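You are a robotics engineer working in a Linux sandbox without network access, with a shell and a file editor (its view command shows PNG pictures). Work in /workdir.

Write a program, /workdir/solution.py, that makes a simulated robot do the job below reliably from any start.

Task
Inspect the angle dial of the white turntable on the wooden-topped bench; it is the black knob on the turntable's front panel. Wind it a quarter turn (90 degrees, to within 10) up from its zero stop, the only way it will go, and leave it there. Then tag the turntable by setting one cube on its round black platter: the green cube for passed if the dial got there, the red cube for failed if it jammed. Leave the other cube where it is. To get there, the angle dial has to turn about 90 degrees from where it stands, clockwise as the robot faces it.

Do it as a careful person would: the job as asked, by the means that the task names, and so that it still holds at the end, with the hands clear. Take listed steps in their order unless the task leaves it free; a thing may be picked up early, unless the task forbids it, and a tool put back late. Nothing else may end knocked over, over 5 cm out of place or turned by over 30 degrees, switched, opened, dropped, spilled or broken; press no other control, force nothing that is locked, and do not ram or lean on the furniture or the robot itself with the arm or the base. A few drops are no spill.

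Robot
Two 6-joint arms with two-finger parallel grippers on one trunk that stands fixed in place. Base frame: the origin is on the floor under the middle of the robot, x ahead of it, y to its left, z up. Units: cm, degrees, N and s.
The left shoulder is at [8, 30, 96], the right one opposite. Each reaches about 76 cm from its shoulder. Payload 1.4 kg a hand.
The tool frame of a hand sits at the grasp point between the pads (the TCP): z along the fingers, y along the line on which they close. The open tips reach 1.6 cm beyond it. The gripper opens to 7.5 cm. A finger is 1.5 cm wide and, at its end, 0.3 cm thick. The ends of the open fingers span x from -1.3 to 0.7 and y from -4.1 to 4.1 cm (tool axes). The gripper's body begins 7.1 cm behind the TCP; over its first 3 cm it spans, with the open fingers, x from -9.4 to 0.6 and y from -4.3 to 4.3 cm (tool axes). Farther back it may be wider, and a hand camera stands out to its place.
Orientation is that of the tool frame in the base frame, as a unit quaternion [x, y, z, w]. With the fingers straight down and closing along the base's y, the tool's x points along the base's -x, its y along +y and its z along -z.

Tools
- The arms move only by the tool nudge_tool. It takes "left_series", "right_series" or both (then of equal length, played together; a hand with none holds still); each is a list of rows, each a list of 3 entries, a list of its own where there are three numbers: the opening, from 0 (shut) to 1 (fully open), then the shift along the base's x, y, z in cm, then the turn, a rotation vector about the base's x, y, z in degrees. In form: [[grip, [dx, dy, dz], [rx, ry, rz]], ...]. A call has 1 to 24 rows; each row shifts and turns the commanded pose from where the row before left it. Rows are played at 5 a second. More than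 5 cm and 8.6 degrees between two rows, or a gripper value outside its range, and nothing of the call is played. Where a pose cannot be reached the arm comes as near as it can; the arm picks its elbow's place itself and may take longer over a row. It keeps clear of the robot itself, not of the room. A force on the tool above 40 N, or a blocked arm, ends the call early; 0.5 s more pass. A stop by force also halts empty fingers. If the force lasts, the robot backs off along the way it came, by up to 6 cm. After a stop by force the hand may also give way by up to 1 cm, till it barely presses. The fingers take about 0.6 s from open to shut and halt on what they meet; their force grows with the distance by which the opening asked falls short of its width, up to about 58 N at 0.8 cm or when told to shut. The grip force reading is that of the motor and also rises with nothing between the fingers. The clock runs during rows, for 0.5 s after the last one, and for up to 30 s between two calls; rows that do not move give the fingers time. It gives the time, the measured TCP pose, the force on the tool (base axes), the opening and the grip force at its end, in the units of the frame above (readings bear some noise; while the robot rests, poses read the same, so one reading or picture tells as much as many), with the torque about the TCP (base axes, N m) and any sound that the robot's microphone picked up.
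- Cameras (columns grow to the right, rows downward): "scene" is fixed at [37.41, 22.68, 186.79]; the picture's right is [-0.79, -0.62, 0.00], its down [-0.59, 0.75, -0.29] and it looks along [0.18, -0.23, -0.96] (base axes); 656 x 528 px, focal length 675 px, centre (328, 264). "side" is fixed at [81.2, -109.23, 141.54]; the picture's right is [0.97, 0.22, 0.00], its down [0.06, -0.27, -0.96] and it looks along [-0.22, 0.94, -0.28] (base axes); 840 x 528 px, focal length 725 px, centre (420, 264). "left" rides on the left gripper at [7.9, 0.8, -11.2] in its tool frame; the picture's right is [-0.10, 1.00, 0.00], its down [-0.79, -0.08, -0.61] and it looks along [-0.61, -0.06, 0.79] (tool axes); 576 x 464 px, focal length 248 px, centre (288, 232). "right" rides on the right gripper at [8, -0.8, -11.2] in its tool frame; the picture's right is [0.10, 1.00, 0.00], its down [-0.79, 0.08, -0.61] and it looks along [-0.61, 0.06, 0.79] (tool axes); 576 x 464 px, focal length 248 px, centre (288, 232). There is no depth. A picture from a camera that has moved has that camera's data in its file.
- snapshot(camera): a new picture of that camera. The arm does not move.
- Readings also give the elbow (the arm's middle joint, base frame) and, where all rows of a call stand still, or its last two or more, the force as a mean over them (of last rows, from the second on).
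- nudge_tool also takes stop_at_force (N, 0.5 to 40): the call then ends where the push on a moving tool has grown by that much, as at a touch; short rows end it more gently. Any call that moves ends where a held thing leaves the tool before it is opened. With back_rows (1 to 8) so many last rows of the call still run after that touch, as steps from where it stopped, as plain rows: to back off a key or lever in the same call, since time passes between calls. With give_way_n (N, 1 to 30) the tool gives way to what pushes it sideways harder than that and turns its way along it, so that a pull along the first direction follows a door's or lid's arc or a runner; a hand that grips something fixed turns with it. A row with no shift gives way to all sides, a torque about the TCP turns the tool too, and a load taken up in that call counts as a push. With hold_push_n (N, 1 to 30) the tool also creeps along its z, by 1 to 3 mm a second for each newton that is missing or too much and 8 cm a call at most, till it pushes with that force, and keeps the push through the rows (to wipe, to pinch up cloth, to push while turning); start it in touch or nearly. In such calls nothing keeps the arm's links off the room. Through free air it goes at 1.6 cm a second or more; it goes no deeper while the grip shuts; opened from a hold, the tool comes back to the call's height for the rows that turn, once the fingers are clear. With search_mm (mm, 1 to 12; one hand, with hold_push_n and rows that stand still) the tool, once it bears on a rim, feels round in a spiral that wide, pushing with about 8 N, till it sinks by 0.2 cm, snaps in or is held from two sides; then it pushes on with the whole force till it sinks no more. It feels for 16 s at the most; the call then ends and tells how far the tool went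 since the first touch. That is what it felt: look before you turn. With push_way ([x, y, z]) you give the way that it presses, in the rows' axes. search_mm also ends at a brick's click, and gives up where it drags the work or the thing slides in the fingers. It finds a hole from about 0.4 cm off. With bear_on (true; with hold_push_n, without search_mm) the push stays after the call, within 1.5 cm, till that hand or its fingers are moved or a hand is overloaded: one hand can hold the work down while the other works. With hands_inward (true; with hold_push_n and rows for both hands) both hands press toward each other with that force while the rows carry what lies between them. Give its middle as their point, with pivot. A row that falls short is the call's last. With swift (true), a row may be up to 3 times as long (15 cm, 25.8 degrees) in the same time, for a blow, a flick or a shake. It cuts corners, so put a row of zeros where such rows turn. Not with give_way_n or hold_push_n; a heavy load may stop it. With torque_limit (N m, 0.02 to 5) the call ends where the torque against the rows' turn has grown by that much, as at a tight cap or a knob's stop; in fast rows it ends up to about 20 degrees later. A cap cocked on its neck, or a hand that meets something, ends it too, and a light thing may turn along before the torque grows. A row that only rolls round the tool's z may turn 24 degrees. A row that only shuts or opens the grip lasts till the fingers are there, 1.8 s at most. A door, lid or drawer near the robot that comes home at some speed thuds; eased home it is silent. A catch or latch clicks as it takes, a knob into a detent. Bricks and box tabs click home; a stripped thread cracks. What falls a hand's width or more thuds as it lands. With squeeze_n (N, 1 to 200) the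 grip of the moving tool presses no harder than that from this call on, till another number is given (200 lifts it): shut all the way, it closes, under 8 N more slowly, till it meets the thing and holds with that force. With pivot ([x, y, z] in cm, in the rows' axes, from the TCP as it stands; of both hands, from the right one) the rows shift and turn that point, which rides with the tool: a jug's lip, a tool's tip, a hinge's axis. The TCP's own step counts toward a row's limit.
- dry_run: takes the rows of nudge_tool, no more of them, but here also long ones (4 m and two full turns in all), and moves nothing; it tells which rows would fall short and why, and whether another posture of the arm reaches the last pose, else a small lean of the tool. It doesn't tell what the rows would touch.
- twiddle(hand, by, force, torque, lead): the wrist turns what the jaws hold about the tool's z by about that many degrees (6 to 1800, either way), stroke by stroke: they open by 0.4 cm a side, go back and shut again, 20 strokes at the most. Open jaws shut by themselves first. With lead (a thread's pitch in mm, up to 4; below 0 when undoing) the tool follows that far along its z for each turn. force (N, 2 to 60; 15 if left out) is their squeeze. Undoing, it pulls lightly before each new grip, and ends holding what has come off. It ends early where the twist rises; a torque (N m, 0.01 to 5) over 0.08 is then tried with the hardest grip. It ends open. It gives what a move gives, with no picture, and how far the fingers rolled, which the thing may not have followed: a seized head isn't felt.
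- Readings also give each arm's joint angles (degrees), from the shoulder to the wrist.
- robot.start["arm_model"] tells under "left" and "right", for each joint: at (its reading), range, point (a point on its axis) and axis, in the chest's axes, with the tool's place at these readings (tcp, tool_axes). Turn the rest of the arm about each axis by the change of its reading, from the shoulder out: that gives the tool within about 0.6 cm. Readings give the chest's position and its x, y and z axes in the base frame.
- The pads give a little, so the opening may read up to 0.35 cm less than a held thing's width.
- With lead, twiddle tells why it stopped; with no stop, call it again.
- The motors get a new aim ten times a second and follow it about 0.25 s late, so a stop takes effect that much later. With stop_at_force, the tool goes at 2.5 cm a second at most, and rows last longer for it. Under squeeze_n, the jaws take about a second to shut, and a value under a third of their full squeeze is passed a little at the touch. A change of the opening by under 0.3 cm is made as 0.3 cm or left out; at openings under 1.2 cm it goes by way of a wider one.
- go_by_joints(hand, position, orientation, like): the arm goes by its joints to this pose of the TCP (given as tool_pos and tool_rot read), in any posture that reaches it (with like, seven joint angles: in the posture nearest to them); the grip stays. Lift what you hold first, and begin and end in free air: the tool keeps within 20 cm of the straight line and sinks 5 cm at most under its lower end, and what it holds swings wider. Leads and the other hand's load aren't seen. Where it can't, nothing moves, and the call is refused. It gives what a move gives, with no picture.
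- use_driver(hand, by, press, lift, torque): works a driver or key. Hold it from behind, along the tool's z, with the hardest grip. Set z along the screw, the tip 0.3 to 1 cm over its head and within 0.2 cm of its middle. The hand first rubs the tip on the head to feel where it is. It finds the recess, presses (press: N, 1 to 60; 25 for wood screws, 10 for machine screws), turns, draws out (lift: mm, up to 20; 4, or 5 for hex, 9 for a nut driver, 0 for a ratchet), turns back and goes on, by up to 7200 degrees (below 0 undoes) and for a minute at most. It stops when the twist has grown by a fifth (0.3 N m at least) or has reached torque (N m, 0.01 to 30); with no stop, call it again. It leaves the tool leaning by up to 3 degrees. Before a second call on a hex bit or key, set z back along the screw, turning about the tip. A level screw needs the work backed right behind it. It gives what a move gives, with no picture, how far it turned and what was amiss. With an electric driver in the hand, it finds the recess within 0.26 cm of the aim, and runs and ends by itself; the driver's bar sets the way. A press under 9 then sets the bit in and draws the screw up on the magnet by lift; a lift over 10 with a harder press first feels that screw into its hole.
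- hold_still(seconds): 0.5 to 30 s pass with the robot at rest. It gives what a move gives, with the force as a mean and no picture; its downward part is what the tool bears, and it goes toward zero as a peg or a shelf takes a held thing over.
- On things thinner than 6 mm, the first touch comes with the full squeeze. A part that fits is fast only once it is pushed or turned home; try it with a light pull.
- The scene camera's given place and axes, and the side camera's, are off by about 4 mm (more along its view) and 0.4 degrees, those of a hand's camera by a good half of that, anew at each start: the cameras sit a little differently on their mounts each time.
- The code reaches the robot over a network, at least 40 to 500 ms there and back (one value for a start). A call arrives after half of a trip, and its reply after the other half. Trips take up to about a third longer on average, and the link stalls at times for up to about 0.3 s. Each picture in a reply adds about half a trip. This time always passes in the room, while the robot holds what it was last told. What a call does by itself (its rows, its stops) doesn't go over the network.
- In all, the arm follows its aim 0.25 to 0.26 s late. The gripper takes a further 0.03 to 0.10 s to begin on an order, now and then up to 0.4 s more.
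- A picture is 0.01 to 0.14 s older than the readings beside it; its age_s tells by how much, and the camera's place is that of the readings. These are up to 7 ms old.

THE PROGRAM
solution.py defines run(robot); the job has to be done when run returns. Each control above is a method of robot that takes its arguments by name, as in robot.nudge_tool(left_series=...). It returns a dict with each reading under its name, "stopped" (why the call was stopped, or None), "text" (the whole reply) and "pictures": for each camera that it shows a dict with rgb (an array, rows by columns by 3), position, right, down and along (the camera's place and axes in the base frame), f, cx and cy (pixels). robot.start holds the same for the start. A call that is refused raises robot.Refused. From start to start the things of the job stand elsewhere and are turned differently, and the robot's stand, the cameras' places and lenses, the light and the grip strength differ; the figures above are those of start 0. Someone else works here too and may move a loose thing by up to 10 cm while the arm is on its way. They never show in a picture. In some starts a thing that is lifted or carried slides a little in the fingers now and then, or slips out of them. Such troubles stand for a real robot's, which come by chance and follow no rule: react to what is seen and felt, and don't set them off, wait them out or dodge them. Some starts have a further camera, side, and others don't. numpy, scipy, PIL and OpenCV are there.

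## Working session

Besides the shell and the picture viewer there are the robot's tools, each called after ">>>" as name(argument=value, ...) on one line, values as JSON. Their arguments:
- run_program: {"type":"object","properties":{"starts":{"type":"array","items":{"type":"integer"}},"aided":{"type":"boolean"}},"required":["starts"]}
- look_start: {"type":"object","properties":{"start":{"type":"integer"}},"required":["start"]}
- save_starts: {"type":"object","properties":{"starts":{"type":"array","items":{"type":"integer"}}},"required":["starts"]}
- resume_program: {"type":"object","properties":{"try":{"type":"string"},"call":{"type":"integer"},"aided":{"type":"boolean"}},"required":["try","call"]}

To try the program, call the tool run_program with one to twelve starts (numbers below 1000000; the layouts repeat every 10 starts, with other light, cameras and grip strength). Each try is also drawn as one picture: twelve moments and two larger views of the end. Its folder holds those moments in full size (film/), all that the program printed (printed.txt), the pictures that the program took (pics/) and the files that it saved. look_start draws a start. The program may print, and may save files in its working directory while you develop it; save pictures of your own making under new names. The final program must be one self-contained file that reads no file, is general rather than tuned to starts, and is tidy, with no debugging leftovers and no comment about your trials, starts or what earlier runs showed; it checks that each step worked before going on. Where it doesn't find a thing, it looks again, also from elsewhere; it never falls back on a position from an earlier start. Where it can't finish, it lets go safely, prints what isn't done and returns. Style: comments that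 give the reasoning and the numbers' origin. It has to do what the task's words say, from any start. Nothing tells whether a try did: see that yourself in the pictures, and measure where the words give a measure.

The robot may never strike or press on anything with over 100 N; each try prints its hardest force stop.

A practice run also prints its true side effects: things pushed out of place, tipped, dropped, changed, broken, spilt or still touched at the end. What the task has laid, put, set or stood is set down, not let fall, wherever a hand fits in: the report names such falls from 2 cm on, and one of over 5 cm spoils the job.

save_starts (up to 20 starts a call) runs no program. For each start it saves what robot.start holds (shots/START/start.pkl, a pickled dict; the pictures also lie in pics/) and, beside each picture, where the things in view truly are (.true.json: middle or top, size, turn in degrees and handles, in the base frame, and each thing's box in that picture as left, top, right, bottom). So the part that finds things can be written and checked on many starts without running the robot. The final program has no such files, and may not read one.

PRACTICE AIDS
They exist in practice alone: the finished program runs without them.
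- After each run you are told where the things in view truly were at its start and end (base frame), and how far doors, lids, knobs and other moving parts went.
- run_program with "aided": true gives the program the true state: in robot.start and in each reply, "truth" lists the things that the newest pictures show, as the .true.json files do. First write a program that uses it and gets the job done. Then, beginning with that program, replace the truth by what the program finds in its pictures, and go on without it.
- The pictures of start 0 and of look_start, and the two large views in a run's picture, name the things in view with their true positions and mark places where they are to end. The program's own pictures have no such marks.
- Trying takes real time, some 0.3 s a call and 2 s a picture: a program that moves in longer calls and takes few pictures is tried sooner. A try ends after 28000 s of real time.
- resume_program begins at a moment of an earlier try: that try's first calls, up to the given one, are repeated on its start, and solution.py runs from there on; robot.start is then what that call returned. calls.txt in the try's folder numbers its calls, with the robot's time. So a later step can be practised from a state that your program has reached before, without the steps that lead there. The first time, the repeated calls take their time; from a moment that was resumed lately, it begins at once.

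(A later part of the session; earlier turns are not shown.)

View /workdir/runs/011_start8/film.png

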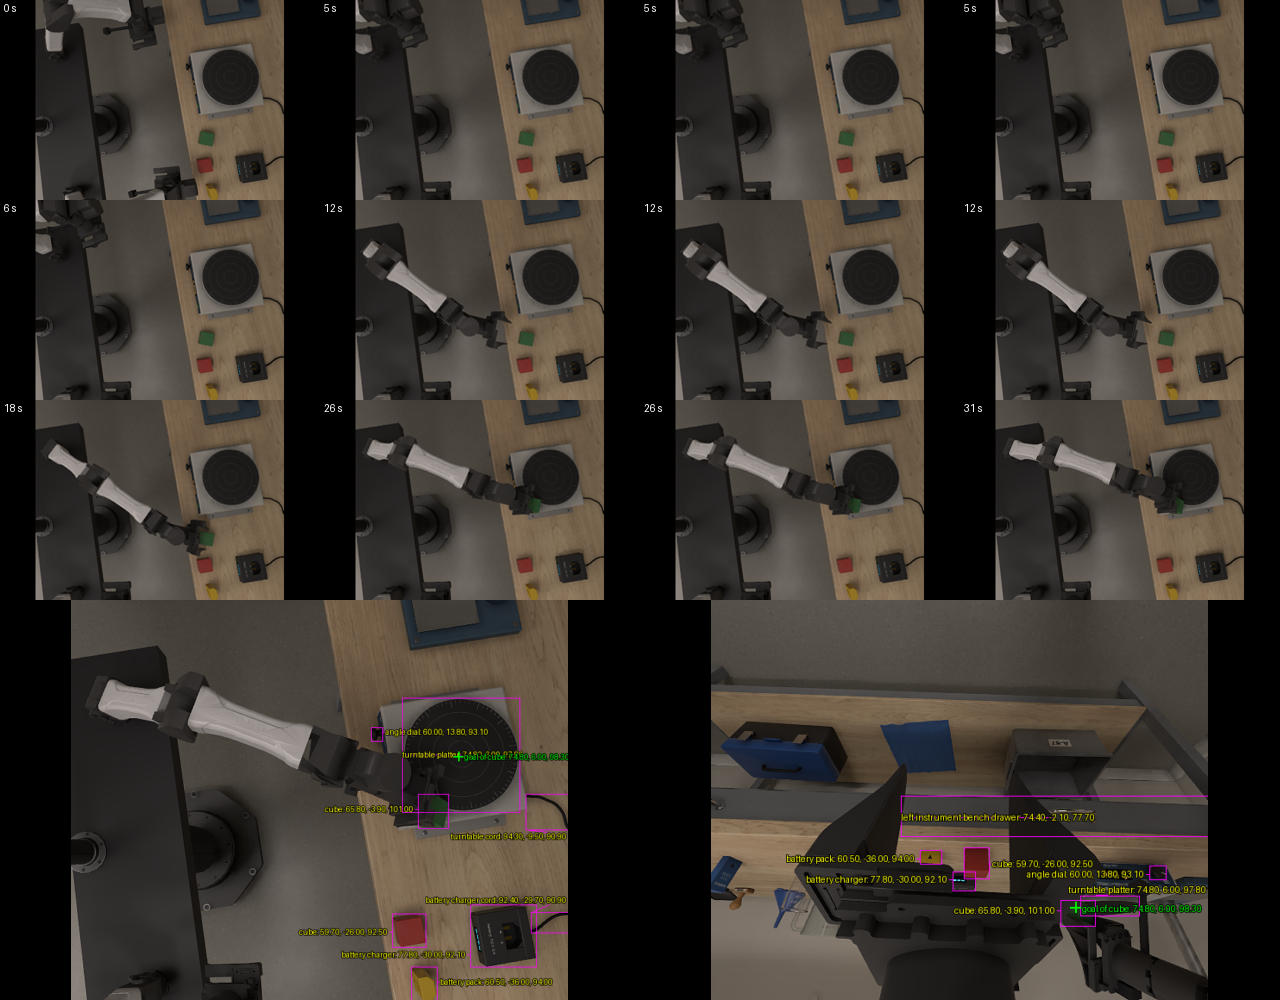

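```bash
cd /workdir && ls dev && wc -l dev/m*.py && cat dev/build.sh dev/m0_head.py dev/m1_vision.py
```

```text
base.py
build.sh
dbg.py
e1.py
e2.py
e3.py
e4.py
e5.py
lib.py
m0_head.py
m1_vision.py
m2_hand.py
m3_arm.py
m4_job.py
m5_cube.py
panel0.py
t2.py
t3.py
t4.py
t_hand.py
t_plan.py
t_scene.py
t_things.py
  102 dev/m0_head.py
  267 dev/m1_vision.py
  110 dev/m2_hand.py
  341 dev/m3_arm.py
  196 dev/m4_job.py
  147 dev/m5_cube.py
 1163 total
#!/bin/bash
cd /workdir/dev; cat m0_head.py m1_vision.py m2_hand.py m3_arm.py "$@" > ../solution.py
"""Inspect the turntable's angle dial, then tag the turntable with a cube.

Units are cm, degrees, N and s.
"""
import collections
import itertools

import cv2
import numpy as np
from scipy import ndimage
from scipy.optimize import least_squares
from scipy.spatial.transform import Rotation

# The turntable, measured in rectified pictures. Its frame has the origin on the bench top
# under the platter's axis, x from the front panel to the back, y to the left and z up.
PLATTER_RADIUS, PLATTER_TOP = 10.8, 8.3
HOUSING = ((-13.6, 11.5), (-12.5, 12.5), (0.0, 6.8))
PANEL_X = -13.6
PANEL = ((-11.8, 11.8), (0.9, 6.3))            # the blue field: y and z
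DISPLAY = ((-4.82, 2.65), (2.25, 4.62))        # the black window in it
KNOB = np.array([-15.2, 7.8, 3.1])             # middle of the knob's head
KNOB_RADIUS, KNOB_FACE_X = 1.38, -15.65
BUTTON = np.array([-13.8, -8.7, 3.8])
TURNTABLE = [(x, y, z) for x in (-16.5, 13) for half, z in ((15.5, 0), (13, PLATTER_TOP))
             for y in (-half, half)]           # a hull round all of it, with its mounting plate
EDGE_X = -20.0                                 # it is screwed down this far behind the bench's edge
WORK = ((EDGE_X, 16.0), (-70.0, 22.0))         # behind this part of the bench and left of it, tall things stand
TALLEST = 9.0                                  # within it, no loose thing is higher
CUBE = 5.0

UP = np.array([0.0, 0.0, 1.0])


class Trouble(Exception):
    """A step that did not work out."""


# ---------------------------------------------------------------- geometry

def turn(vector):
    """Rotation matrix of a rotation vector in degrees."""
    return Rotation.from_rotvec(vector, degrees=True).as_matrix()


def turn_between(start, end):
    """Rotation vector, in degrees, that takes one set of axes to another."""
    return Rotation.from_matrix(end @ start.T).as_rotvec(degrees=True)


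def heading(vector):
    return float(np.degrees(np.arctan2(vector[1], vector[0])))


def wrap(angle, period=360.0):
    return (angle + period / 2) % period - period / 2


def length(vector):
    return np.linalg.norm(vector, axis=-1)


def unit(vector):
    return vector / (length(vector)[..., None] + 1e-12)


class Pose:
    """A frame: its origin p and its axes, the columns of R."""

    def __init__(self, p=(0, 0, 0), R=np.eye(3)):
        self.p, self.R = np.array(p, float), np.array(R, float)

    def __matmul__(self, other):
        return Pose(self.p + self.R @ other.p, self.R @ other.R)

    def inverse(self):
        return Pose(-self.R.T @ self.p, self.R.T)

    def out(self, points):
        """Points of this frame, given in the frame that it stands in."""
        return np.asarray(points, float) @ self.R.T + self.p

    def into(self, points):
        return (np.asarray(points, float) - self.p) @ self.R

    def shifted(self, shift):
        return Pose(self.p + shift, self.R)

    def nudged(self, step):
        """Shifted by step[:3] and turned about its own origin by step[3:]."""
        return Pose(self.p + step[:3], turn(step[3:]) @ self.R)

    def step_to(self, other):
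        return np.r_[other.p - self.p, turn_between(self.R, other.R)]


def upright(p, yaw):
    return Pose(p, turn(yaw * UP))


def hand_axes(yaw, pitch):
    """Tool axes for level jaws whose fingers point along yaw and dip by pitch."""
    return turn(yaw * UP) @ turn([0, 90.0 + pitch, 0])


# ---------------------------------------------------------------- pictures

class View:
    """A picture with its camera. The pose's axes are the picture's right, down and along."""

    def __init__(self, picture):
        self.rgb = np.asarray(picture["rgb"], np.float32)
        axes = np.column_stack([picture[k] for k in ("right", "down", "along")])
        self.pose = Pose(picture["position"], Rotation.from_matrix(axes).as_matrix())
        self.f = picture["f"]
        self.centre = np.array([picture["cx"], picture["cy"]]) - 0.5   # as an array index
        self.shape = self.rgb.shape[:2]
        self.grey = self.rgb.mean(axis=2)

    def balance(self, mask):
        """Take out the colour cast, given a part of the picture that shows grey or white."""
        if mask.sum() > 50:
            tint = np.median(cv2.blur(self.rgb, (5, 5))[mask], axis=0) + 1.0
            self.rgb = self.rgb * (tint.mean() / tint)
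        return self

    def project(self, points, pose=None):
        local = (pose or self.pose).into(points)
        return self.centre + self.f * local[..., :2] / np.maximum(local[..., 2:], 0.5)

    def ray(self, pixel):
        return self.pose.R @ unit(np.r_[(np.asarray(pixel) - self.centre) / self.f, 1.0])

    def at_height(self, pixel, z):
        ray = self.ray(pixel)
        return self.pose.p + ray * (z - self.pose.p[2]) / ray[2]

    def holds(self, pixels, border=1.0):
        return np.all((pixels >= border) & (pixels <= np.array(self.shape[::-1]) - 1 - border), axis=-1)

    def outline(self, points, pose=None):
        """Mask of the convex body with these corners."""
        pixels = np.clip(self.project(points, pose), -4000, 4000)
        mask = np.zeros(self.shape, np.uint8)
        cv2.fillConvexPoly(mask, cv2.convexHull(np.int32(np.round(pixels * 16))), 1, shift=4)
        return mask > 0

    def colour(self, name):
        """An image that is above 0 on this paint, and linear in the channels so that edges stay put.

        The cubes have about 1.7 (green) and 3 (red) times as much of their own colour as of any
        other, the panel 1.6 times as much blue as red. The wood, the reddest thing besides, has
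        up to 1.4. The factors lie in between, and the 3 keeps the grain of black things out.
        """
        red, green, blue = cv2.GaussianBlur(self.rgb, (0, 0), 0.7).transpose(2, 0, 1)
        return {"red": red - 1.7 * green, "green": green - 1.15 * np.maximum(red, blue),
                "blue": blue - 1.25 * red}[name] - 3.0


def sample(image, pixels, order=1):
    return ndimage.map_coordinates(image, [pixels[..., 1], pixels[..., 0]], order=order, mode="nearest")


def find_edges(view, image, pose, points, tangents, outward, reach, least):
    """Seek, across each model edge, the steepest rise of the image in the outward direction.

    Gives the pixels found, the edges' normals in the picture, and which rise by at least `least`.
    """
    pixels = view.project(points, pose)
    normals = unit(view.project(points + 0.01 * tangents, pose) - pixels)[:, ::-1] * [1, -1]
    normals *= np.sign(np.sum((view.project(points + 0.01 * outward, pose) - pixels) * normals, axis=1))[:, None]
    offsets = np.arange(-reach - 1.0, reach + 1.01, 0.25)
    probes = pixels[:, None] + offsets[None, :, None] * normals[:, None]
    sideways = normals[:, None, ::-1] * [1, -1]
    profile = sum(sample(image, probes + k * sideways) for k in (-1, 0, 1)) / 3
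    rise = ndimage.gaussian_filter1d(profile[:, 8:] - profile[:, :-8], 2.0, axis=1)   # over 2 pixels
    best = rise.argmax(axis=1)
    found = pixels + offsets[4:-4][best][:, None] * normals
    good = (rise.max(axis=1) > least) & (best > 0) & (best < rise.shape[1] - 1) & view.holds(found, 2)
    return found, normals, good


def fit_edges(view, pose_of, guess, spread, edges_of, reaches):
    """Move the camera until the model's edges lie on the picture's.

    pose_of(x) is the camera in the model's frame, and x stays near the guess within `spread`.
    edges_of(pose) lists (image, least rise, points, tangents, outward directions).
    Gives x and, for each entry of that list, the share of its points that lie on an edge.
    """
    x = guess = np.array(guess, float)
    for reach in reaches:
        pose = pose_of(x)
        groups = edges_of(pose)
        hits = [find_edges(view, image, pose, *edge, reach, least) for image, least, *edge in groups]
        found, normals, good = (np.concatenate(part) for part in zip(*hits))
        points = np.concatenate([group[2] for group in groups])
        if good.sum() < 12:
            return x, np.zeros(len(groups))

        def misses(x):
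            return np.sum((view.project(points, pose_of(x)) - found) * normals, axis=1)

        # Cauchy weights let hidden or mistaken edge points drop out.
        for scale in np.array([1.0, 0.6, 0.35, 0.25]) * reach:
            weight = good / np.sqrt(1 + (misses(x) / scale) ** 2)
            x = least_squares(lambda x: np.r_[weight * misses(x), (x - guess) / spread], x, max_nfev=4).x
    on_edge = np.split(good & (abs(misses(x)) < 1.2), np.cumsum([len(group[2]) for group in groups])[:-1])
    return x, np.array([part.mean() if len(part) else 0.0 for part in on_edge])


def circle(centre, radius, first, second, count):
    """Points, tangents and outward directions of a circle in the plane of two axes."""
    angles = np.linspace(0, 2 * np.pi, count, endpoint=False)[:, None]
    outward = np.cos(angles) * first + np.sin(angles) * second
    return centre + radius * outward, np.cos(angles) * second - np.sin(angles) * first, outward


def plan_grid(frame, xs, ys, z):
    x, y = np.meshgrid(xs, ys, indexing="ij")
    return frame.out(np.stack([x, y, np.full_like(x, z)], axis=-1))


# ---------------------------------------------------------------- the turntable from afar

def find_turntable(view, work_height):
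    """The turntable's frame from a picture taken from above, or None."""
    # On any level plane the platter shows as a dark circle with a light surround. Its size there
    # tells its height: radii of 9 to 13 cm cover about 17 cm above and below the plane.
    cell = 0.5
    xs, ys = np.arange(-40.0, 120.0, cell), np.arange(-110.0, 110.0, cell)
    grid = plan_grid(Pose(), xs, ys, work_height)
    pixels = view.project(grid)
    shade = np.log(cv2.GaussianBlur(view.grey, (0, 0), 0.8) + 6.0)     # the 6 calms the grain in black
    plan = np.where(view.holds(pixels), sample(shade, pixels), np.nan)
    ring = circle(0, 1, np.array([1, 0]), np.array([0, 1]), 36)[2]
    best = (0.0, None, None)
    for radius in np.arange(9.0, 13.1, 0.5):
        score = 0
        for way in ring:
            outside, inside = (np.roll(plan, -np.rint(way * r / cell).astype(int), (0, 1))
                               for r in (radius + 0.5, radius - 0.7))
            score = score + np.nan_to_num(np.clip(outside - inside, -0.8, 0.8)) / len(ring)
        peak = np.unravel_index(score.argmax(), score.shape)
        if score[peak] > best[0]:
            best = (score[peak], grid[peak], radius)
    score, middle, radius = best
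    if score < 0.35:
        return None
    middle = view.pose.p + (middle - view.pose.p) * PLATTER_RADIUS / radius
    rim = circle(np.zeros(3), PLATTER_RADIUS, *np.eye(3)[:2], 120)
    # Capping the brightness keeps the edge of the platter's shadow from passing for its rim.
    black = np.median(view.grey[view.outline(middle + 0.9 * rim[0])])
    capped = np.minimum(cv2.medianBlur(view.grey, 3), 2.0 * black)
    middle, share = fit_edges(view, lambda x: view.pose.shifted(-x), middle, 10.0,
                              lambda pose: [(capped, 0.2 * black, *rim)], (7, 4, 3, 2))
    if share[0] < 0.45:
        return None

    # The housing's edges run two ways, at right angles: the commonest edge direction around the
    # platter gives the yaw but for quarter turns, and the dark knob tells the front.
    steps = np.arange(-19.0, 19.0, 0.15)
    around = plan_grid(Pose(middle - PLATTER_TOP * UP), steps, steps, HOUSING[2][1])
    pixels = view.project(around)
    dx, dy = (ndimage.gaussian_filter(sample(shade, pixels), 1.5, order=o) for o in ((1, 0), (0, 1)))
    clear = view.holds(pixels, 6) & (length(around[..., :2] - middle[:2]) > PLATTER_RADIUS + 1.8)
    votes = np.histogram(np.degrees(np.arctan2(dy, dx))[clear] % 90, 360, (0, 90),
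                         weights=np.minimum(np.hypot(dx, dy), 0.08)[clear] ** 2)[0]
    yaw = (ndimage.gaussian_filter1d(votes, 6, mode="wrap").argmax() + 0.5) / 4
    head = circle(KNOB, 0.7, *np.eye(3)[1:], 8)[0]
    frames = [upright(middle - PLATTER_TOP * UP, yaw + k * 90) for k in range(4)]
    frames = [frame for frame in frames if frame.R[:, 0] @ middle > 0]     # the robot is at its front
    return min(frames, key=lambda frame: sample(shade, view.project(frame.out(head))).mean())


# ---------------------------------------------------------------- cubes

CORNERS = np.array(list(itertools.product((-0.5, 0.5), repeat=3)))


def cube_edges(image, camera):
    """The outline of a cube for a camera in the cube's frame, in the form that fit_edges takes."""
    half = CUBE / 2
    faces = [sign * axis for axis in np.eye(3) for sign in (1, -1)]
    points, tangents, outward = [], [], []
    for seen, hidden in itertools.product(faces, faces):
        if seen @ hidden == 0 and camera.p @ seen > half >= camera.p @ hidden:
            tangent, middle = np.cross(seen, hidden), (seen + hidden) * (half - 0.07)   # rounded edges
            count = 1 + int(16 * length(np.cross(tangent, unit(camera.p - middle))))
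            along = ((np.arange(count)[:, None] + 0.5) / count - 0.5) * 0.84 * CUBE
            points.append(middle + along * tangent)
            tangents.append(np.tile(tangent, (len(along), 1)))
            outward.append(np.tile(seen + hidden, (len(along), 1)))
    return [(image, 4.0, *map(np.concatenate, (points, tangents, outward)))]


def patches(mask, least):
    count, labels, stats, centres = cv2.connectedComponentsWithStats(mask.astype(np.uint8))
    return [(labels == k, centres[k]) for k in range(1, count) if stats[k, cv2.CC_STAT_AREA] >= least]


def share_of(part, whole):
    return (part & whole).sum() / max(whole.sum(), 1)


def support_height(table, point):
    """Height of what a cube with its middle over this point stands on."""
    x, y, _ = table.into(point)
    if np.hypot(x, y) < PLATTER_RADIUS:
        return table.p[2] + PLATTER_TOP
    if HOUSING[0][0] < x < HOUSING[0][1] and HOUSING[1][0] < y < HOUSING[1][1]:
        return table.p[2] + HOUSING[2][1]
    return table.p[2]


def fit_cube(view, paint, patch, guess, spread, reaches):
    """The cube's pose near the guess that best explains this patch, and how well (0: not at all)."""
    x, share = fit_edges(view, lambda x: guess.nudged(x).inverse() @ view.pose, np.zeros(6), np.array(spread),
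                         lambda pose: cube_edges(-paint, pose), reaches)
    cube = guess.nudged(x)
    outline = view.outline(cube.out(CORNERS * CUBE))
    # Shaded or hidden faces may miss the colour, but hardly any of it may lie outside the outline.
    return share[0] * (share_of(outline, patch) > 0.92 and share_of(patch, outline) > 0.5), cube


def find_cube(view, table, colour):
    """From above: the cube of this colour, standing on the bench or the turntable, or None."""
    paint = view.colour(colour)
    best = (0.6, None)
    for patch, pixel in patches(paint > 0, 60):
        for level in table.p[2] + np.array([0.0, HOUSING[2][1], PLATTER_TOP]):
            middle = view.at_height(pixel, level + CUBE / 2)
            size = patch.sum() * (length(middle - view.pose.p) / view.f / CUBE) ** 2
            if abs(support_height(table, middle) - level) > 0.1 or not 0.4 < size < 3.0 or not in_reach(table, middle):
                continue
            for yaw in (0, 30, 60):
                # The height is left a little free, so that the outline's size does not bend the yaw.
                share, cube = fit_cube(view, paint, patch, upright(middle, yaw), (3, 3, 1, 0.1, 0.1, 30), (7, 4, 3, 2))
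                if share > best[0] and abs(cube.p[2] - middle[2]) < 5:
                    best = (share, upright(view.at_height(view.project(cube.p), middle[2]), heading(cube.R[:, 0])))
    return best[1]


def in_reach(table, point):
    """Whether this point is over the part of the bench where the job's things can be."""
    x, y, _ = table.into(point)
    return EDGE_X - 1 < x < WORK[0][1] and WORK[1][0] < y < WORK[1][1]


def sight_cube(view, colour, guess, within, yaws=(0,)):
    """From a hand: the cube of this colour within so many cm of the guess, or None.

    Its known size tells how far away it is, so this needs no trust in the hand's height.
    """
    paint = view.colour(colour)
    best = (0.6, None)
    for patch, pixel in patches(paint > 0, 300):
        starts = [guess]
        for yaw in yaws:
            cube = Pose(view.pose.p + 20 * view.ray(pixel), turn(yaw * UP) @ guess.R)
            for _ in range(2):
                scale = np.sqrt(view.outline(cube.out(CORNERS * CUBE)).sum() / patch.sum())
                cube = Pose(view.pose.p + scale * (cube.p - view.pose.p), cube.R)
            starts.append(cube)
        for start in starts:
            if length(start.p - guess.p) < within + 3:
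                share, cube = fit_cube(view, paint, patch, start, (2, 2, 2, 1.5, 1.5, 4), (14, 8, 4, 3, 2))
                if share > best[0] and length(cube.p - guess.p) < within:
                    best = (share, cube)
    print('    share %.2f'%best[0])
    return best[1]
```

```bash
cd /workdir && cat dev/m2_hand.py dev/m3_arm.py
```

```text
# ---------------------------------------------------------------- what a hand's camera sees

# In the tool's frame: a patch of the grey gripper body, and a finger's outline (two outer edges
# and the inner one, with y counted from the pad), measured in the hand camera's picture.
BODY = np.array([(0.6, y, z) for y in (-2, 2) for z in (-7.3, -9.5)])
FINGER = np.array([[(0.65, 0.22, 1.3), (0.65, 0.7, -1.4)], [(0.65, 0.7, -1.4), (0.65, 2.27, -5.0)],
                   [(-0.55, 0.0, 1.55), (-4.4, 0.0, -3.9)]])


def locate_by_fingers(view, mount, width):
    """The camera's true place on the hand, and the share of the fingers' outline that bears it out."""
    shares = np.linspace(0.08, 0.92, 12)[:, None]
    edges = [((a + shares * (b - a) + [0, width / 2, 0]) * [1, side, 1], np.tile((b - a) * [1, side, 1], (12, 1)),
              np.tile([0.0, way * side, 0.0], (12, 1)))
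             for side in (-1, 1) for (a, b), way in zip(FINGER, (1, 1, -1))]
    group = (np.log(view.grey + 6.0), 0.1, *map(np.concatenate, zip(*edges)))
    x, share = fit_edges(view, mount.nudged, np.zeros(6), np.repeat([0.4, 0.3], 3), lambda pose: [group],
                         (12, 7, 4, 2))
    return mount.nudged(x), share[0]


def rectangle(x, spans, step):
    """Points, tangents and outward directions along the sides of a rectangle on the panel."""
    sides = []
    for across, along in ((1, 2), (2, 1)):
        low, high = spans[along - 1]
        for edge, sign in zip(spans[across - 1], (-1, 1)):
            for value in np.arange(low + 0.35, high - 0.3, step):
                point = np.array([x, 0.0, 0.0])
                point[[across, along]] = edge, value
                sides.append((point, np.eye(3)[along], sign * np.eye(3)[across]))
    return [np.array(part) for part in zip(*sides)]


def locate_by_panel(view, camera):
    """The camera's true pose in the turntable's frame, given a guess at it; None if unsure."""
    corners = np.array([(PANEL_X, y, z) for y in PANEL[0] for z in PANEL[1]])
    expected = view.outline(corners, camera)
    if expected.sum() < 1500:
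        return None
    blue = cv2.morphologyEx(np.uint8(view.colour("blue") > 0), cv2.MORPH_OPEN, np.ones((3, 3), np.uint8))
    border, window = rectangle(PANEL_X, PANEL, 0.4), rectangle(PANEL_X, DISPLAY, 0.4)
    spread = np.array([2.0, 2.0, 2.0, 5.0, 5.0, 5.0])

    # The hand may be 6 degrees and 2 cm from where it is read, which is up to 60 pixels. So a
    # second guess comes from sliding the expected field over the blue in the picture.
    slide = 60
    left, top, width, height = cv2.boundingRect(np.uint8(expected))
    padded = np.pad(np.float32(blue), slide)[top:top + height + 2 * slide, left:left + width + 2 * slide]
    match = cv2.matchTemplate(padded, np.float32(expected[top:top + height, left:left + width]), cv2.TM_CCORR)
    shift = np.array(cv2.minMaxLoc(match)[3]) - slide
    middle = view.project(corners.mean(axis=0), camera)
    seen, due = (camera.R @ view.pose.R.T @ view.ray(pixel) for pixel in (middle + shift, middle))
    guesses = [np.zeros(6), np.r_[np.zeros(3), np.degrees(np.cross(seen, due))]]

    # A third one from the blue pieces there, joined and filled so that no lettering confuses it.
    near = view.outline(corners, camera.nudged(guesses[1]))
    pieces = [piece for piece, _ in patches(blue, 100) if share_of(near, piece) > 0.5]
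    if pieces:
        field = np.zeros(view.shape, np.float32)
        cv2.fillConvexPoly(field, cv2.convexHull(cv2.findNonZero(np.uint8(np.any(pieces, axis=0)))), 1.0)
        guesses.append(fit_edges(view, camera.nudged, guesses[1], spread,
                                 lambda pose: [(-field, 0.3, *border)], (24, 12, 6))[0])

    # The field ends at the white housing, the black window and the knob at the blue.
    red, blueness = view.rgb[..., 0], view.rgb[..., 2] - view.rgb[..., 0]

    def edges(pose):
        return [(red, 6.0, *border), (blueness, 5.0, *window), (blueness, 4.0, *knob_outline(pose))]

    fits = [fit_edges(view, camera.nudged, guess, spread, edges, reaches)
            for guess in guesses for reaches in ((4, 2.5, 2), (9, 5, 3, 2))]
    x, share = max(fits, key=lambda fit: fit[1].sum())
    return camera.nudged(x) if share.min() > 0.3 and share.sum() > 1.55 else None


def knob_outline(camera):
    """The outline of the knob's head: a ring of 1.0 cm radius with a round rim about it."""
    rim = 0.38
    points, tangents, outward = circle(KNOB, KNOB_RADIUS - rim, *np.eye(3)[1:], 30)
    normals = unit(np.cross(tangents, points - camera.p))
    normals *= np.sign(np.sum(normals * outward, axis=1))[:, None]
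    return points + rim * normals, tangents, normals


def read_pointer(view, camera):
    """The knob's white mark in degrees clockwise from the top, or None if it is not plain to see."""
    cell = 0.03
    right, up = np.meshgrid(*[np.arange(-1.35, 1.35, cell)] * 2)
    points = np.stack([np.full_like(up, KNOB_FACE_X), KNOB[1] - right, KNOB[2] + up], axis=-1)
    face = sample(view.grey, view.project(points, camera), order=3)
    inside = np.hypot(right, up) < 1.25
    black, white = np.median(face[inside]), np.percentile(face[inside], 98.5)
    if white < 1.45 * black + 5:
        return None
    marks = [mark for mark, _ in patches(inside & (face > (black + white) / 2), 0.1 / cell ** 2)]
    for mark in sorted(marks, key=lambda mark: -face[mark].mean()):
        spots = np.column_stack([up[mark], right[mark]])
        weights = face[mark] - (black + white) / 2
        middle = np.average(spots, axis=0, weights=weights)
        spreads, axes = np.linalg.eigh(np.cov(spots.T, aweights=weights))
        # The mark runs from 0.3 to 1.2 cm out and is 0.2 cm wide. Where it lies and how it lies
        # are two readings of its angle; a glint on the rim lies across the radius and fails this.
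        where, how = heading(middle), heading(axes[:, 1])
        gap = wrap(how - where, 180.0)
        if 0.5 < length(middle) < 1.0 and spreads[1] > 4 * spreads[0] and abs(gap) < 14:
            return where + 0.6 * gap
    return None


# ---------------------------------------------------------------- room and clearance

class Block:
    """An upright box, with its plan rounded out by a radius (so also a cylinder)."""

    def __init__(self, frame, xs, ys, zs, radius=0.0):
        spans = np.array([xs, ys, zs], float)
        self.frame = Pose(frame.out(spans.mean(axis=1)), frame.R)
        self.half, self.radius = (spans[:, 1] - spans[:, 0]) / 2, radius

    def corners(self):
        return self.frame.out(2 * CORNERS * (self.half + [self.radius, self.radius, 0]))

    def distance(self, points):
        over = abs(self.frame.into(points)) - self.half
        x, y, z = over[..., 0], over[..., 1], over[..., 2]
        plan = np.hypot(np.maximum(x, 0), np.maximum(y, 0)) + np.minimum(np.maximum(x, y), 0) - self.radius
        return np.hypot(np.maximum(plan, 0), np.maximum(z, 0)) + np.minimum(np.maximum(plan, z), 0)


def cube_block(cube):
    return Block(cube, *[(-CUBE / 2, CUBE / 2)] * 3)


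def stand_blocks(chest):
    """The plate that the arms stand on, and the pole behind them."""
    return [Block(Pose(chest), (-7, 16), (-42, 42), (-14, -7)), Block(Pose(chest), (-4, -4), (0, 0), (-7, 120), 3.0)]


def fixed_blocks(table):
    """The bench, the turntable with its knob and button, and all that lies outside the work."""
    return [Block(table, (EDGE_X, 80), (-200, 200), (-100, 0)),
            Block(table, *HOUSING),
            Block(table, (0, 0), (0, 0), (0, PLATTER_TOP), PLATTER_RADIUS + 0.2),
            Block(table, (KNOB_FACE_X, PANEL_X), *[(c - KNOB_RADIUS, c + KNOB_RADIUS) for c in KNOB[1:]]),
            Block(table, (-14.2, PANEL_X), *[(c - 1.0, c + 1.0) for c in BUTTON[1:]]),
            Block(table, (-12, 80), (WORK[1][1], 200), (0, 80)),
            Block(table, (WORK[0][1], 80), (-200, 200), (0, 80))]


def find_things(view, table, known):
    """Blocks round whatever stands on the bench's wood, outside the mask of what is known."""
    cell = 0.5
    xs, ys = np.arange(EDGE_X + 1.5, WORK[0][1], cell), np.arange(*WORK[1], cell)
    foot = view.project(plan_grid(table, xs, ys, 0.0))
    seen = view.holds(foot) & ~sample(known, foot, 0)
    if seen.sum() < 500:
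        return []
    # Shade changes the wood's brightness, but hardly its tint. Grey is 0.23 off that tint.
    logs = np.log(cv2.GaussianBlur(view.rgb, (0, 0), 1.0) + 6.0)
    logs -= [np.median(sample(logs[..., k], foot)[seen]) for k in range(3)]
    odd = (length(logs[..., ::2] - logs[..., 1:2]) > 0.14) | (logs.mean(axis=2) < -1.0)
    odd = ndimage.binary_opening(odd & ~known, np.ones((7, 7)))              # cords and slivers drop out

    # A thing can only be so high over a spot if it covers that whole upright line in the picture.
    blocks, standing = [], seen & sample(odd, foot, 0)
    for low, high in ((2.0, 5.0), (5.0, TALLEST)):
        for z in np.linspace(0, low, 6):
            pixels = view.project(plan_grid(table, xs, ys, z))
            standing &= sample(odd | known, pixels, 0) | ~view.holds(pixels)
        for patch, _ in patches(standing, 8):
            rows, columns = np.nonzero(patch)
            middle, size, yaw = cv2.minAreaRect(np.float32(np.column_stack([xs[rows], ys[columns]])))
            spans = [(-side / 2 - cell, side / 2 + cell) for side in size]
            blocks.append(Block(table @ upright((*middle, 0), yaw), *spans, (0, high)))
    return blocks


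def hand_balls(width, camera_y):
    """Balls (x, y, z, radius in the tool's frame) that cover a hand opened to this width.

    The sizes are from the gripper's description and from side views of it.
    """
    balls = []
    # Each finger is a wedge: z, how far it reaches toward -x there, and how thick it is.
    for z, back, thick in ((1.6, -0.9, 0.3), (0.6, -1.7, 0.5), (-0.5, -2.6, 0.75), (-1.6, -3.6, 1.05),
                           (-2.9, -4.8, 1.45), (-4.3, -6.4, 1.9), (-5.7, -9.6, 2.3)):
        for x, side in itertools.product((0.65, back / 2, back), (-1, 1)):
            balls.append((x, side * (width / 2 + thick), z, 0.0))
    for x, y in itertools.product((0.6, -4.5, -9.6), (-4.8, -2.4, 0, 2.4, 4.8)):
        balls += [(x, y, -6.5, 0.0), (x, y, -9.0, 0.0)]
    balls += [(-4.45, 0, z, 3.0) for z in (-11, -14, -17)]
    balls += [(x, camera_y, -12.3, 0.7) for x in (0, 2, 4, 6)] + [(8.4, camera_y, -12.1, 1.6)]
    return np.array(balls)


def stack(poses):
    return np.array([pose.p for pose in poses]), np.array([pose.R for pose in poses])


def line(start, end, step=1.5, twist=4.0):
    """Poses along the straight way, without the first."""
    whole = start.step_to(end)
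    count = int(np.ceil(max(length(whole[:3]) / step, length(whole[3:]) / twist, 1e-6)))
    return [start.nudged(whole * (k + 1) / count) for k in range(count)]


class Chain:
    """The kinematics of one arm, for many poses at once.

    Its joints are: the swing about the upright axis, three bends in that plane, the wrist's
    swing out of it, and the roll.
    """

    def __init__(self, model, chest):
        points, axes = np.array(model["point"]), np.array(model["axis"])
        self.foot = chest + [*points[0, :2], points[1, 2]]
        self.out = length(points[1, :2] - points[0, :2])
        upper, fore = points[3] - points[1], points[4] - points[3]
        wrist = points[5] + axes[5] * ((points[6] - points[5]) @ axes[5])
        self.links = np.array([length(upper), length(fore), length(wrist - points[4])])
        self.tool = np.array(model["tool_axes"]) @ (model["tcp"] - wrist)
        self.straight = model["at"][3] - np.degrees(np.arccos(unit(upper) @ unit(fore)))
        ranges = np.array(model["range"])[[0, 1, 3, 4, 5, 6]]
        ranges[0] = np.sort(ranges[0] * axes[0, 2])
        ranges[2, 0] = self.straight
        ranges[4] -= 90.0                     # it reads 90 with the hand in the arm's plane
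        self.ranges = ranges

    def joints(self, p, R):
        wrist = p - R @ self.tool - self.foot
        swing = np.arctan2(wrist[:, 1], wrist[:, 0])
        rest = Rotation.from_rotvec(-swing[:, None] * UP).as_matrix() @ R
        last = np.arctan2(rest[:, 0, 2], rest[:, 2, 2])
        out = np.hypot(wrist[:, 0], wrist[:, 1]) - self.out - self.links[2] * np.sin(last)
        up = wrist[:, 2] - self.links[2] * np.cos(last)
        a, b = self.links[:2]
        cosine = (out ** 2 + up ** 2 - a * a - b * b) / (2 * a * b)
        bend = np.arccos(np.clip(cosine, -1, 1))
        shoulder = np.arctan2(out, up) - np.arctan2(b * np.sin(bend), a + b * np.cos(bend))
        bend -= np.maximum(cosine - 1, 0)     # out of reach shows as an elbow beyond straight
        q = np.degrees(np.column_stack([swing, shoulder, bend, last - shoulder - bend,
                                        -np.arcsin(np.clip(rest[:, 1, 2], -1, 1)),
                                        np.arctan2(rest[:, 1, 0], rest[:, 1, 1])]))
        return wrap(q + [0, 0, self.straight, -self.straight, 0, 0])

    def slack(self, q):
        """Degrees left to the nearest end of a joint's range, or to a straight elbow."""
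        return np.minimum(q - self.ranges[:, 0], self.ranges[:, 1] - q).min(axis=-1)

    def place(self, q):
        """The tool's place and axes, and the shoulder, elbow, wrist bend and wrist swing."""
        swing = np.radians(q[:, 0])
        ahead = np.column_stack([np.cos(swing), np.sin(swing), 0 * swing])
        leans = np.cumsum(q[:, 1:4], axis=1) - [0, self.straight, 0]
        knots = [self.foot + self.out * ahead]
        for link, lean in zip(self.links, np.radians(leans.T)[..., None]):
            knots.append(knots[-1] + link * (np.sin(lean) * ahead + np.cos(lean) * UP))
        R = (Rotation.from_euler("ZYX", np.column_stack([q[:, 0], leans[:, 2], q[:, 4]]), degrees=True)
             * Rotation.from_rotvec(q[:, 5:] * UP, degrees=True)).as_matrix()
        return knots[-1] + R @ self.tool, R, knots

    def balls(self, q, hand):
        """Middles (pose, ball, 3) and radii of balls that cover the hand and the arm."""
        p, R, (shoulder, elbow, bend, wrist) = self.place(q)
        motor = wrist + 6.0 * unit(np.cross(wrist - bend, np.cross(UP, shoulder - self.foot)))
        links = [elbow + share * (end - elbow) for end in (shoulder, bend) for share in (0.33, 0.67)]
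        links += [elbow, bend, wrist, motor]
        middles = np.concatenate([p[:, None] + hand[:, :3] @ R.transpose(0, 2, 1), np.stack(links, axis=1)], axis=1)
        return middles, np.r_[hand[:, 3], 4.5, 4.5, 4.5, 4.5, 6.0, 4.5, 4.5, 3.8]

    def clearance(self, q, hand, blocks):
        middles, radii = self.balls(q, hand)
        return np.min([(block.distance(middles) - radii).min(axis=1) for block in blocks], axis=0)


# ---------------------------------------------------------------- moving an arm

JAW_GAP = 7.5
ROOM = 4.0      # clearance on free ways: the hand may be 2 cm and 6 degrees from where it is read


class Arm:
    """One arm. Its poses are true ones: the reading plus what the hand's camera found it to be off."""

    def __init__(self, robot, side):
        self.robot, self.side = robot, side
        self.chain = Chain(robot.start["arm_model"][side], np.array(robot.start["chest position"]))
        self.take(robot.start)
        self.aim = self.read
        self.error = np.zeros(6)
        self.grip = 1.0
        self.given_mount = self.mount = self.read.inverse() @ View(robot.start["pictures"][side]).pose
        self.mount_share = 0.75

    def take(self, reply):
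        self.reply = reply
        self.read = Pose(self.reading("tool_pos"), Rotation.from_quat(self.reading("tool_rot")).as_matrix())

    def reading(self, name):
        return np.array(self.reply[f"{self.side}_{name}"])

    @property
    def pose(self):
        return self.read.nudged(self.error)

    @property
    def width(self):
        return float(self.reading("gripper_width"))

    @property
    def q(self):
        return self.chain.joints(*stack([self.pose]))[0]

    def hand(self, width=None):
        return hand_balls(self.grip * JAW_GAP if width is None else width, self.mount.p[1])

    def blocks(self):
        """This arm as an obstacle for the other one."""
        middles, radii = self.chain.balls(self.q[None], self.hand()[::5])
        return [Block(Pose(p), (0, 0), (0, 0), (-r - 1, r + 1), r + 1) for p, r in zip(middles[0], radii)]

    def hides(self, view):
        """Mask of what this arm may hide in a picture."""
        mask = np.zeros(view.shape, np.uint8)
        middles, radii = self.chain.balls(self.q[None], self.hand(JAW_GAP))
        for middle, radius in zip(middles[0], radii + 3.0):
            pixel = np.clip(view.project(middle), -4000, 4000)
            cv2.circle(mask, tuple(map(int, pixel)), int(view.f * radius / length(middle - view.pose.p)), 1, -1)
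        return mask > 0

    def look(self):
        """A picture from this hand, posed where its camera is believed to be."""
        view = View(self.robot.snapshot(camera=self.side)["pictures"][self.side])
        view.balance(view.outline(BODY, self.mount))
        if self.grip > 0.5:
            mount, share = locate_by_fingers(view, self.given_mount, self.width)
            if share > self.mount_share:
                self.mount, self.mount_share = mount, share
        view.pose = self.pose @ self.mount
        return view

    def found_at(self, camera):
        """Take this as the camera's true pose, unless that is more off than a hand can be."""
        error = self.read.step_to(camera @ self.mount.inverse())
        credible = length(error[:3]) < 5.5 and length(error[3:]) < 12
        if credible:
            self.error = error
        return credible

    def play(self, aims, **options):
        """Send the aims as rows. Gives why the arm stopped early, or None."""
        aims = [aim for a, b in zip([self.aim] + aims, aims) for aim in line(a, b, 4.5, 8.0)]
        for first in range(0, len(aims), 24):
            part = aims[first:first + 24]
            steps = [a.step_to(b) for a, b in zip([self.aim] + part, part)]
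            rows = [[self.grip, step[:3].tolist(), step[3:].tolist()] for step in steps]
            self.take(self.robot.nudge_tool(**{f"{self.side}_series": rows}, **options))
            if self.reply["stopped"]:
                self.aim = self.read
                return self.reply["stopped"]
            self.aim = part[-1]
        return None

    def follow(self, poses, keep_lead=True, **options):
        """Go through true poses.

        The soft joints rest some millimetres short of their aim. On a short way that lead stays
        as it is; over a long one it means nothing any more and is faded out.
        """
        lead = self.read.step_to(self.aim)
        lead /= max(1.0, length(lead[:3]) / 1.5, length(lead[3:]) / 6.0)      # more would be pressing on something
        shares = np.ones(len(poses)) if keep_lead else np.linspace(1, 0, len(poses) + 1)[1:]
        return self.play([pose.nudged(-self.error).nudged(share * lead) for pose, share in zip(poses, shares)],
                         **options)

    def move(self, goal, step=1.5, twist=4.0, **options):
        return self.follow(line(self.pose, goal, step, twist), **options)

    def settle(self, goal, within=0.15):
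        """Go to the goal and add what the arm falls short to its aim, a few times at most."""
        for _ in range(3):
            short = self.pose.step_to(goal)
            if length(short[:3]) < within and length(short[3:]) < 1.5:
                break
            stopped = self.move(goal, 0.8, 3.0)
            if stopped:
                return stopped
        return "it falls short" if length(goal.p - self.pose.p) > within + 0.5 else None

    def jaws(self, width, rows=1, **options):
        self.grip = float(np.clip(width / JAW_GAP, 0, 1))
        self.play([self.aim] * rows, **options)
        return self.width

    def strain(self, poses, width, blocks, held=None):
        """A cost for going through these poses: 0 with room to spare, infinite where it can't be done."""
        q = self.chain.joints(*stack(poses))
        slack = self.chain.slack(q).min()
        if slack < 8:
            return np.inf
        hand = self.hand(width)
        hand[:, 3] += 0.05 * np.minimum(length(hand[:, :3]), 15)     # the hand's lean is unsure by 3 degrees
        if held:
            hand = np.vstack([hand, np.pad(held.out(CORNERS * CUBE), ((0, 0), (0, 1)))])
        room = self.chain.clearance(q, hand, blocks).min()
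        return 0.5 * max(28 - slack, 0) + 30 * max(1.2 - room, 0) if room > -0.2 else np.inf

    def route(self, goal, blocks, hand):
        """Joint angles along a clear way to the goal's: straight, or by the best of many detours."""
        start = self.q
        chance = np.random.default_rng(0)
        shares = np.linspace(0, 1, 16)[:, None]
        ends = self.chain.clearance(np.array([start, goal]), hand, blocks)
        best = (-np.inf, None)
        for spread in [0] + [8] * 40 + [16] * 60 + [30] * 100:
            via = start + chance.uniform(0.1, 0.9) * (goal - start) + spread * chance.normal(size=6)
            q = np.vstack([start + shares * (via - start), via + shares[1:] * (goal - via)])
            if spread and self.chain.slack(via) < 10:
                continue
            # Near its ends a way can be no clearer than they are.
            gone = np.r_[0, np.cumsum(length(np.diff(q, axis=0)))]
            due = np.minimum(ROOM, np.minimum(ends[0] + 0.03 * gone, ends[1] + 0.03 * (gone[-1] - gone)))
            lack = np.max(due - self.chain.clearance(q, hand, blocks))
            worth = -gone[-1] - 200 * max(lack - 0.1, 0)
            if worth > best[0] and lack < ROOM / 2:
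                best = (worth, q)
            if lack < 0.1 and spread == 0:
                break
        return best[1]

    def travel(self, goal, blocks, pace=1.0, hand=None):
        """Go a long way through free air, to a pose or to joint angles."""
        if isinstance(goal, Pose):
            goal = self.chain.joints(*stack([goal]))[0]
        q = self.route(goal, blocks, self.hand() if hand is None else hand)
        if q is None:
            raise Trouble(f"no clear way for the {self.side} arm")
        # Rows of 3 cm and 6 degrees at most, shorter at both ends so that the arm does not jerk.
        p, R, _ = self.chain.place(q)
        twists = np.degrees(Rotation.from_matrix(R[1:] @ R[:-1].transpose(0, 2, 1)).magnitude())
        gone = np.r_[0, np.cumsum(np.maximum(length(np.diff(p, axis=0)) / 3.0, twists / 6.0) + 1e-6)] / pace
        rows = np.minimum(1.0, np.minimum(*np.array([[1], [-1]]) * np.arange(int(gone[-1]) + 3)
                                          + [[1], [int(gone[-1]) + 3]]) / 3)
        marks = np.cumsum(rows) / rows.sum() * gone[-1]
        p, R, _ = self.chain.place(np.column_stack([np.interp(marks, gone, joint) for joint in q.T]))
        stopped = self.follow([Pose(*pose) for pose in zip(p, R)], keep_lead=False)
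        if stopped:
            raise Trouble(f"the {self.side} arm was stopped on its way: {stopped}")
```

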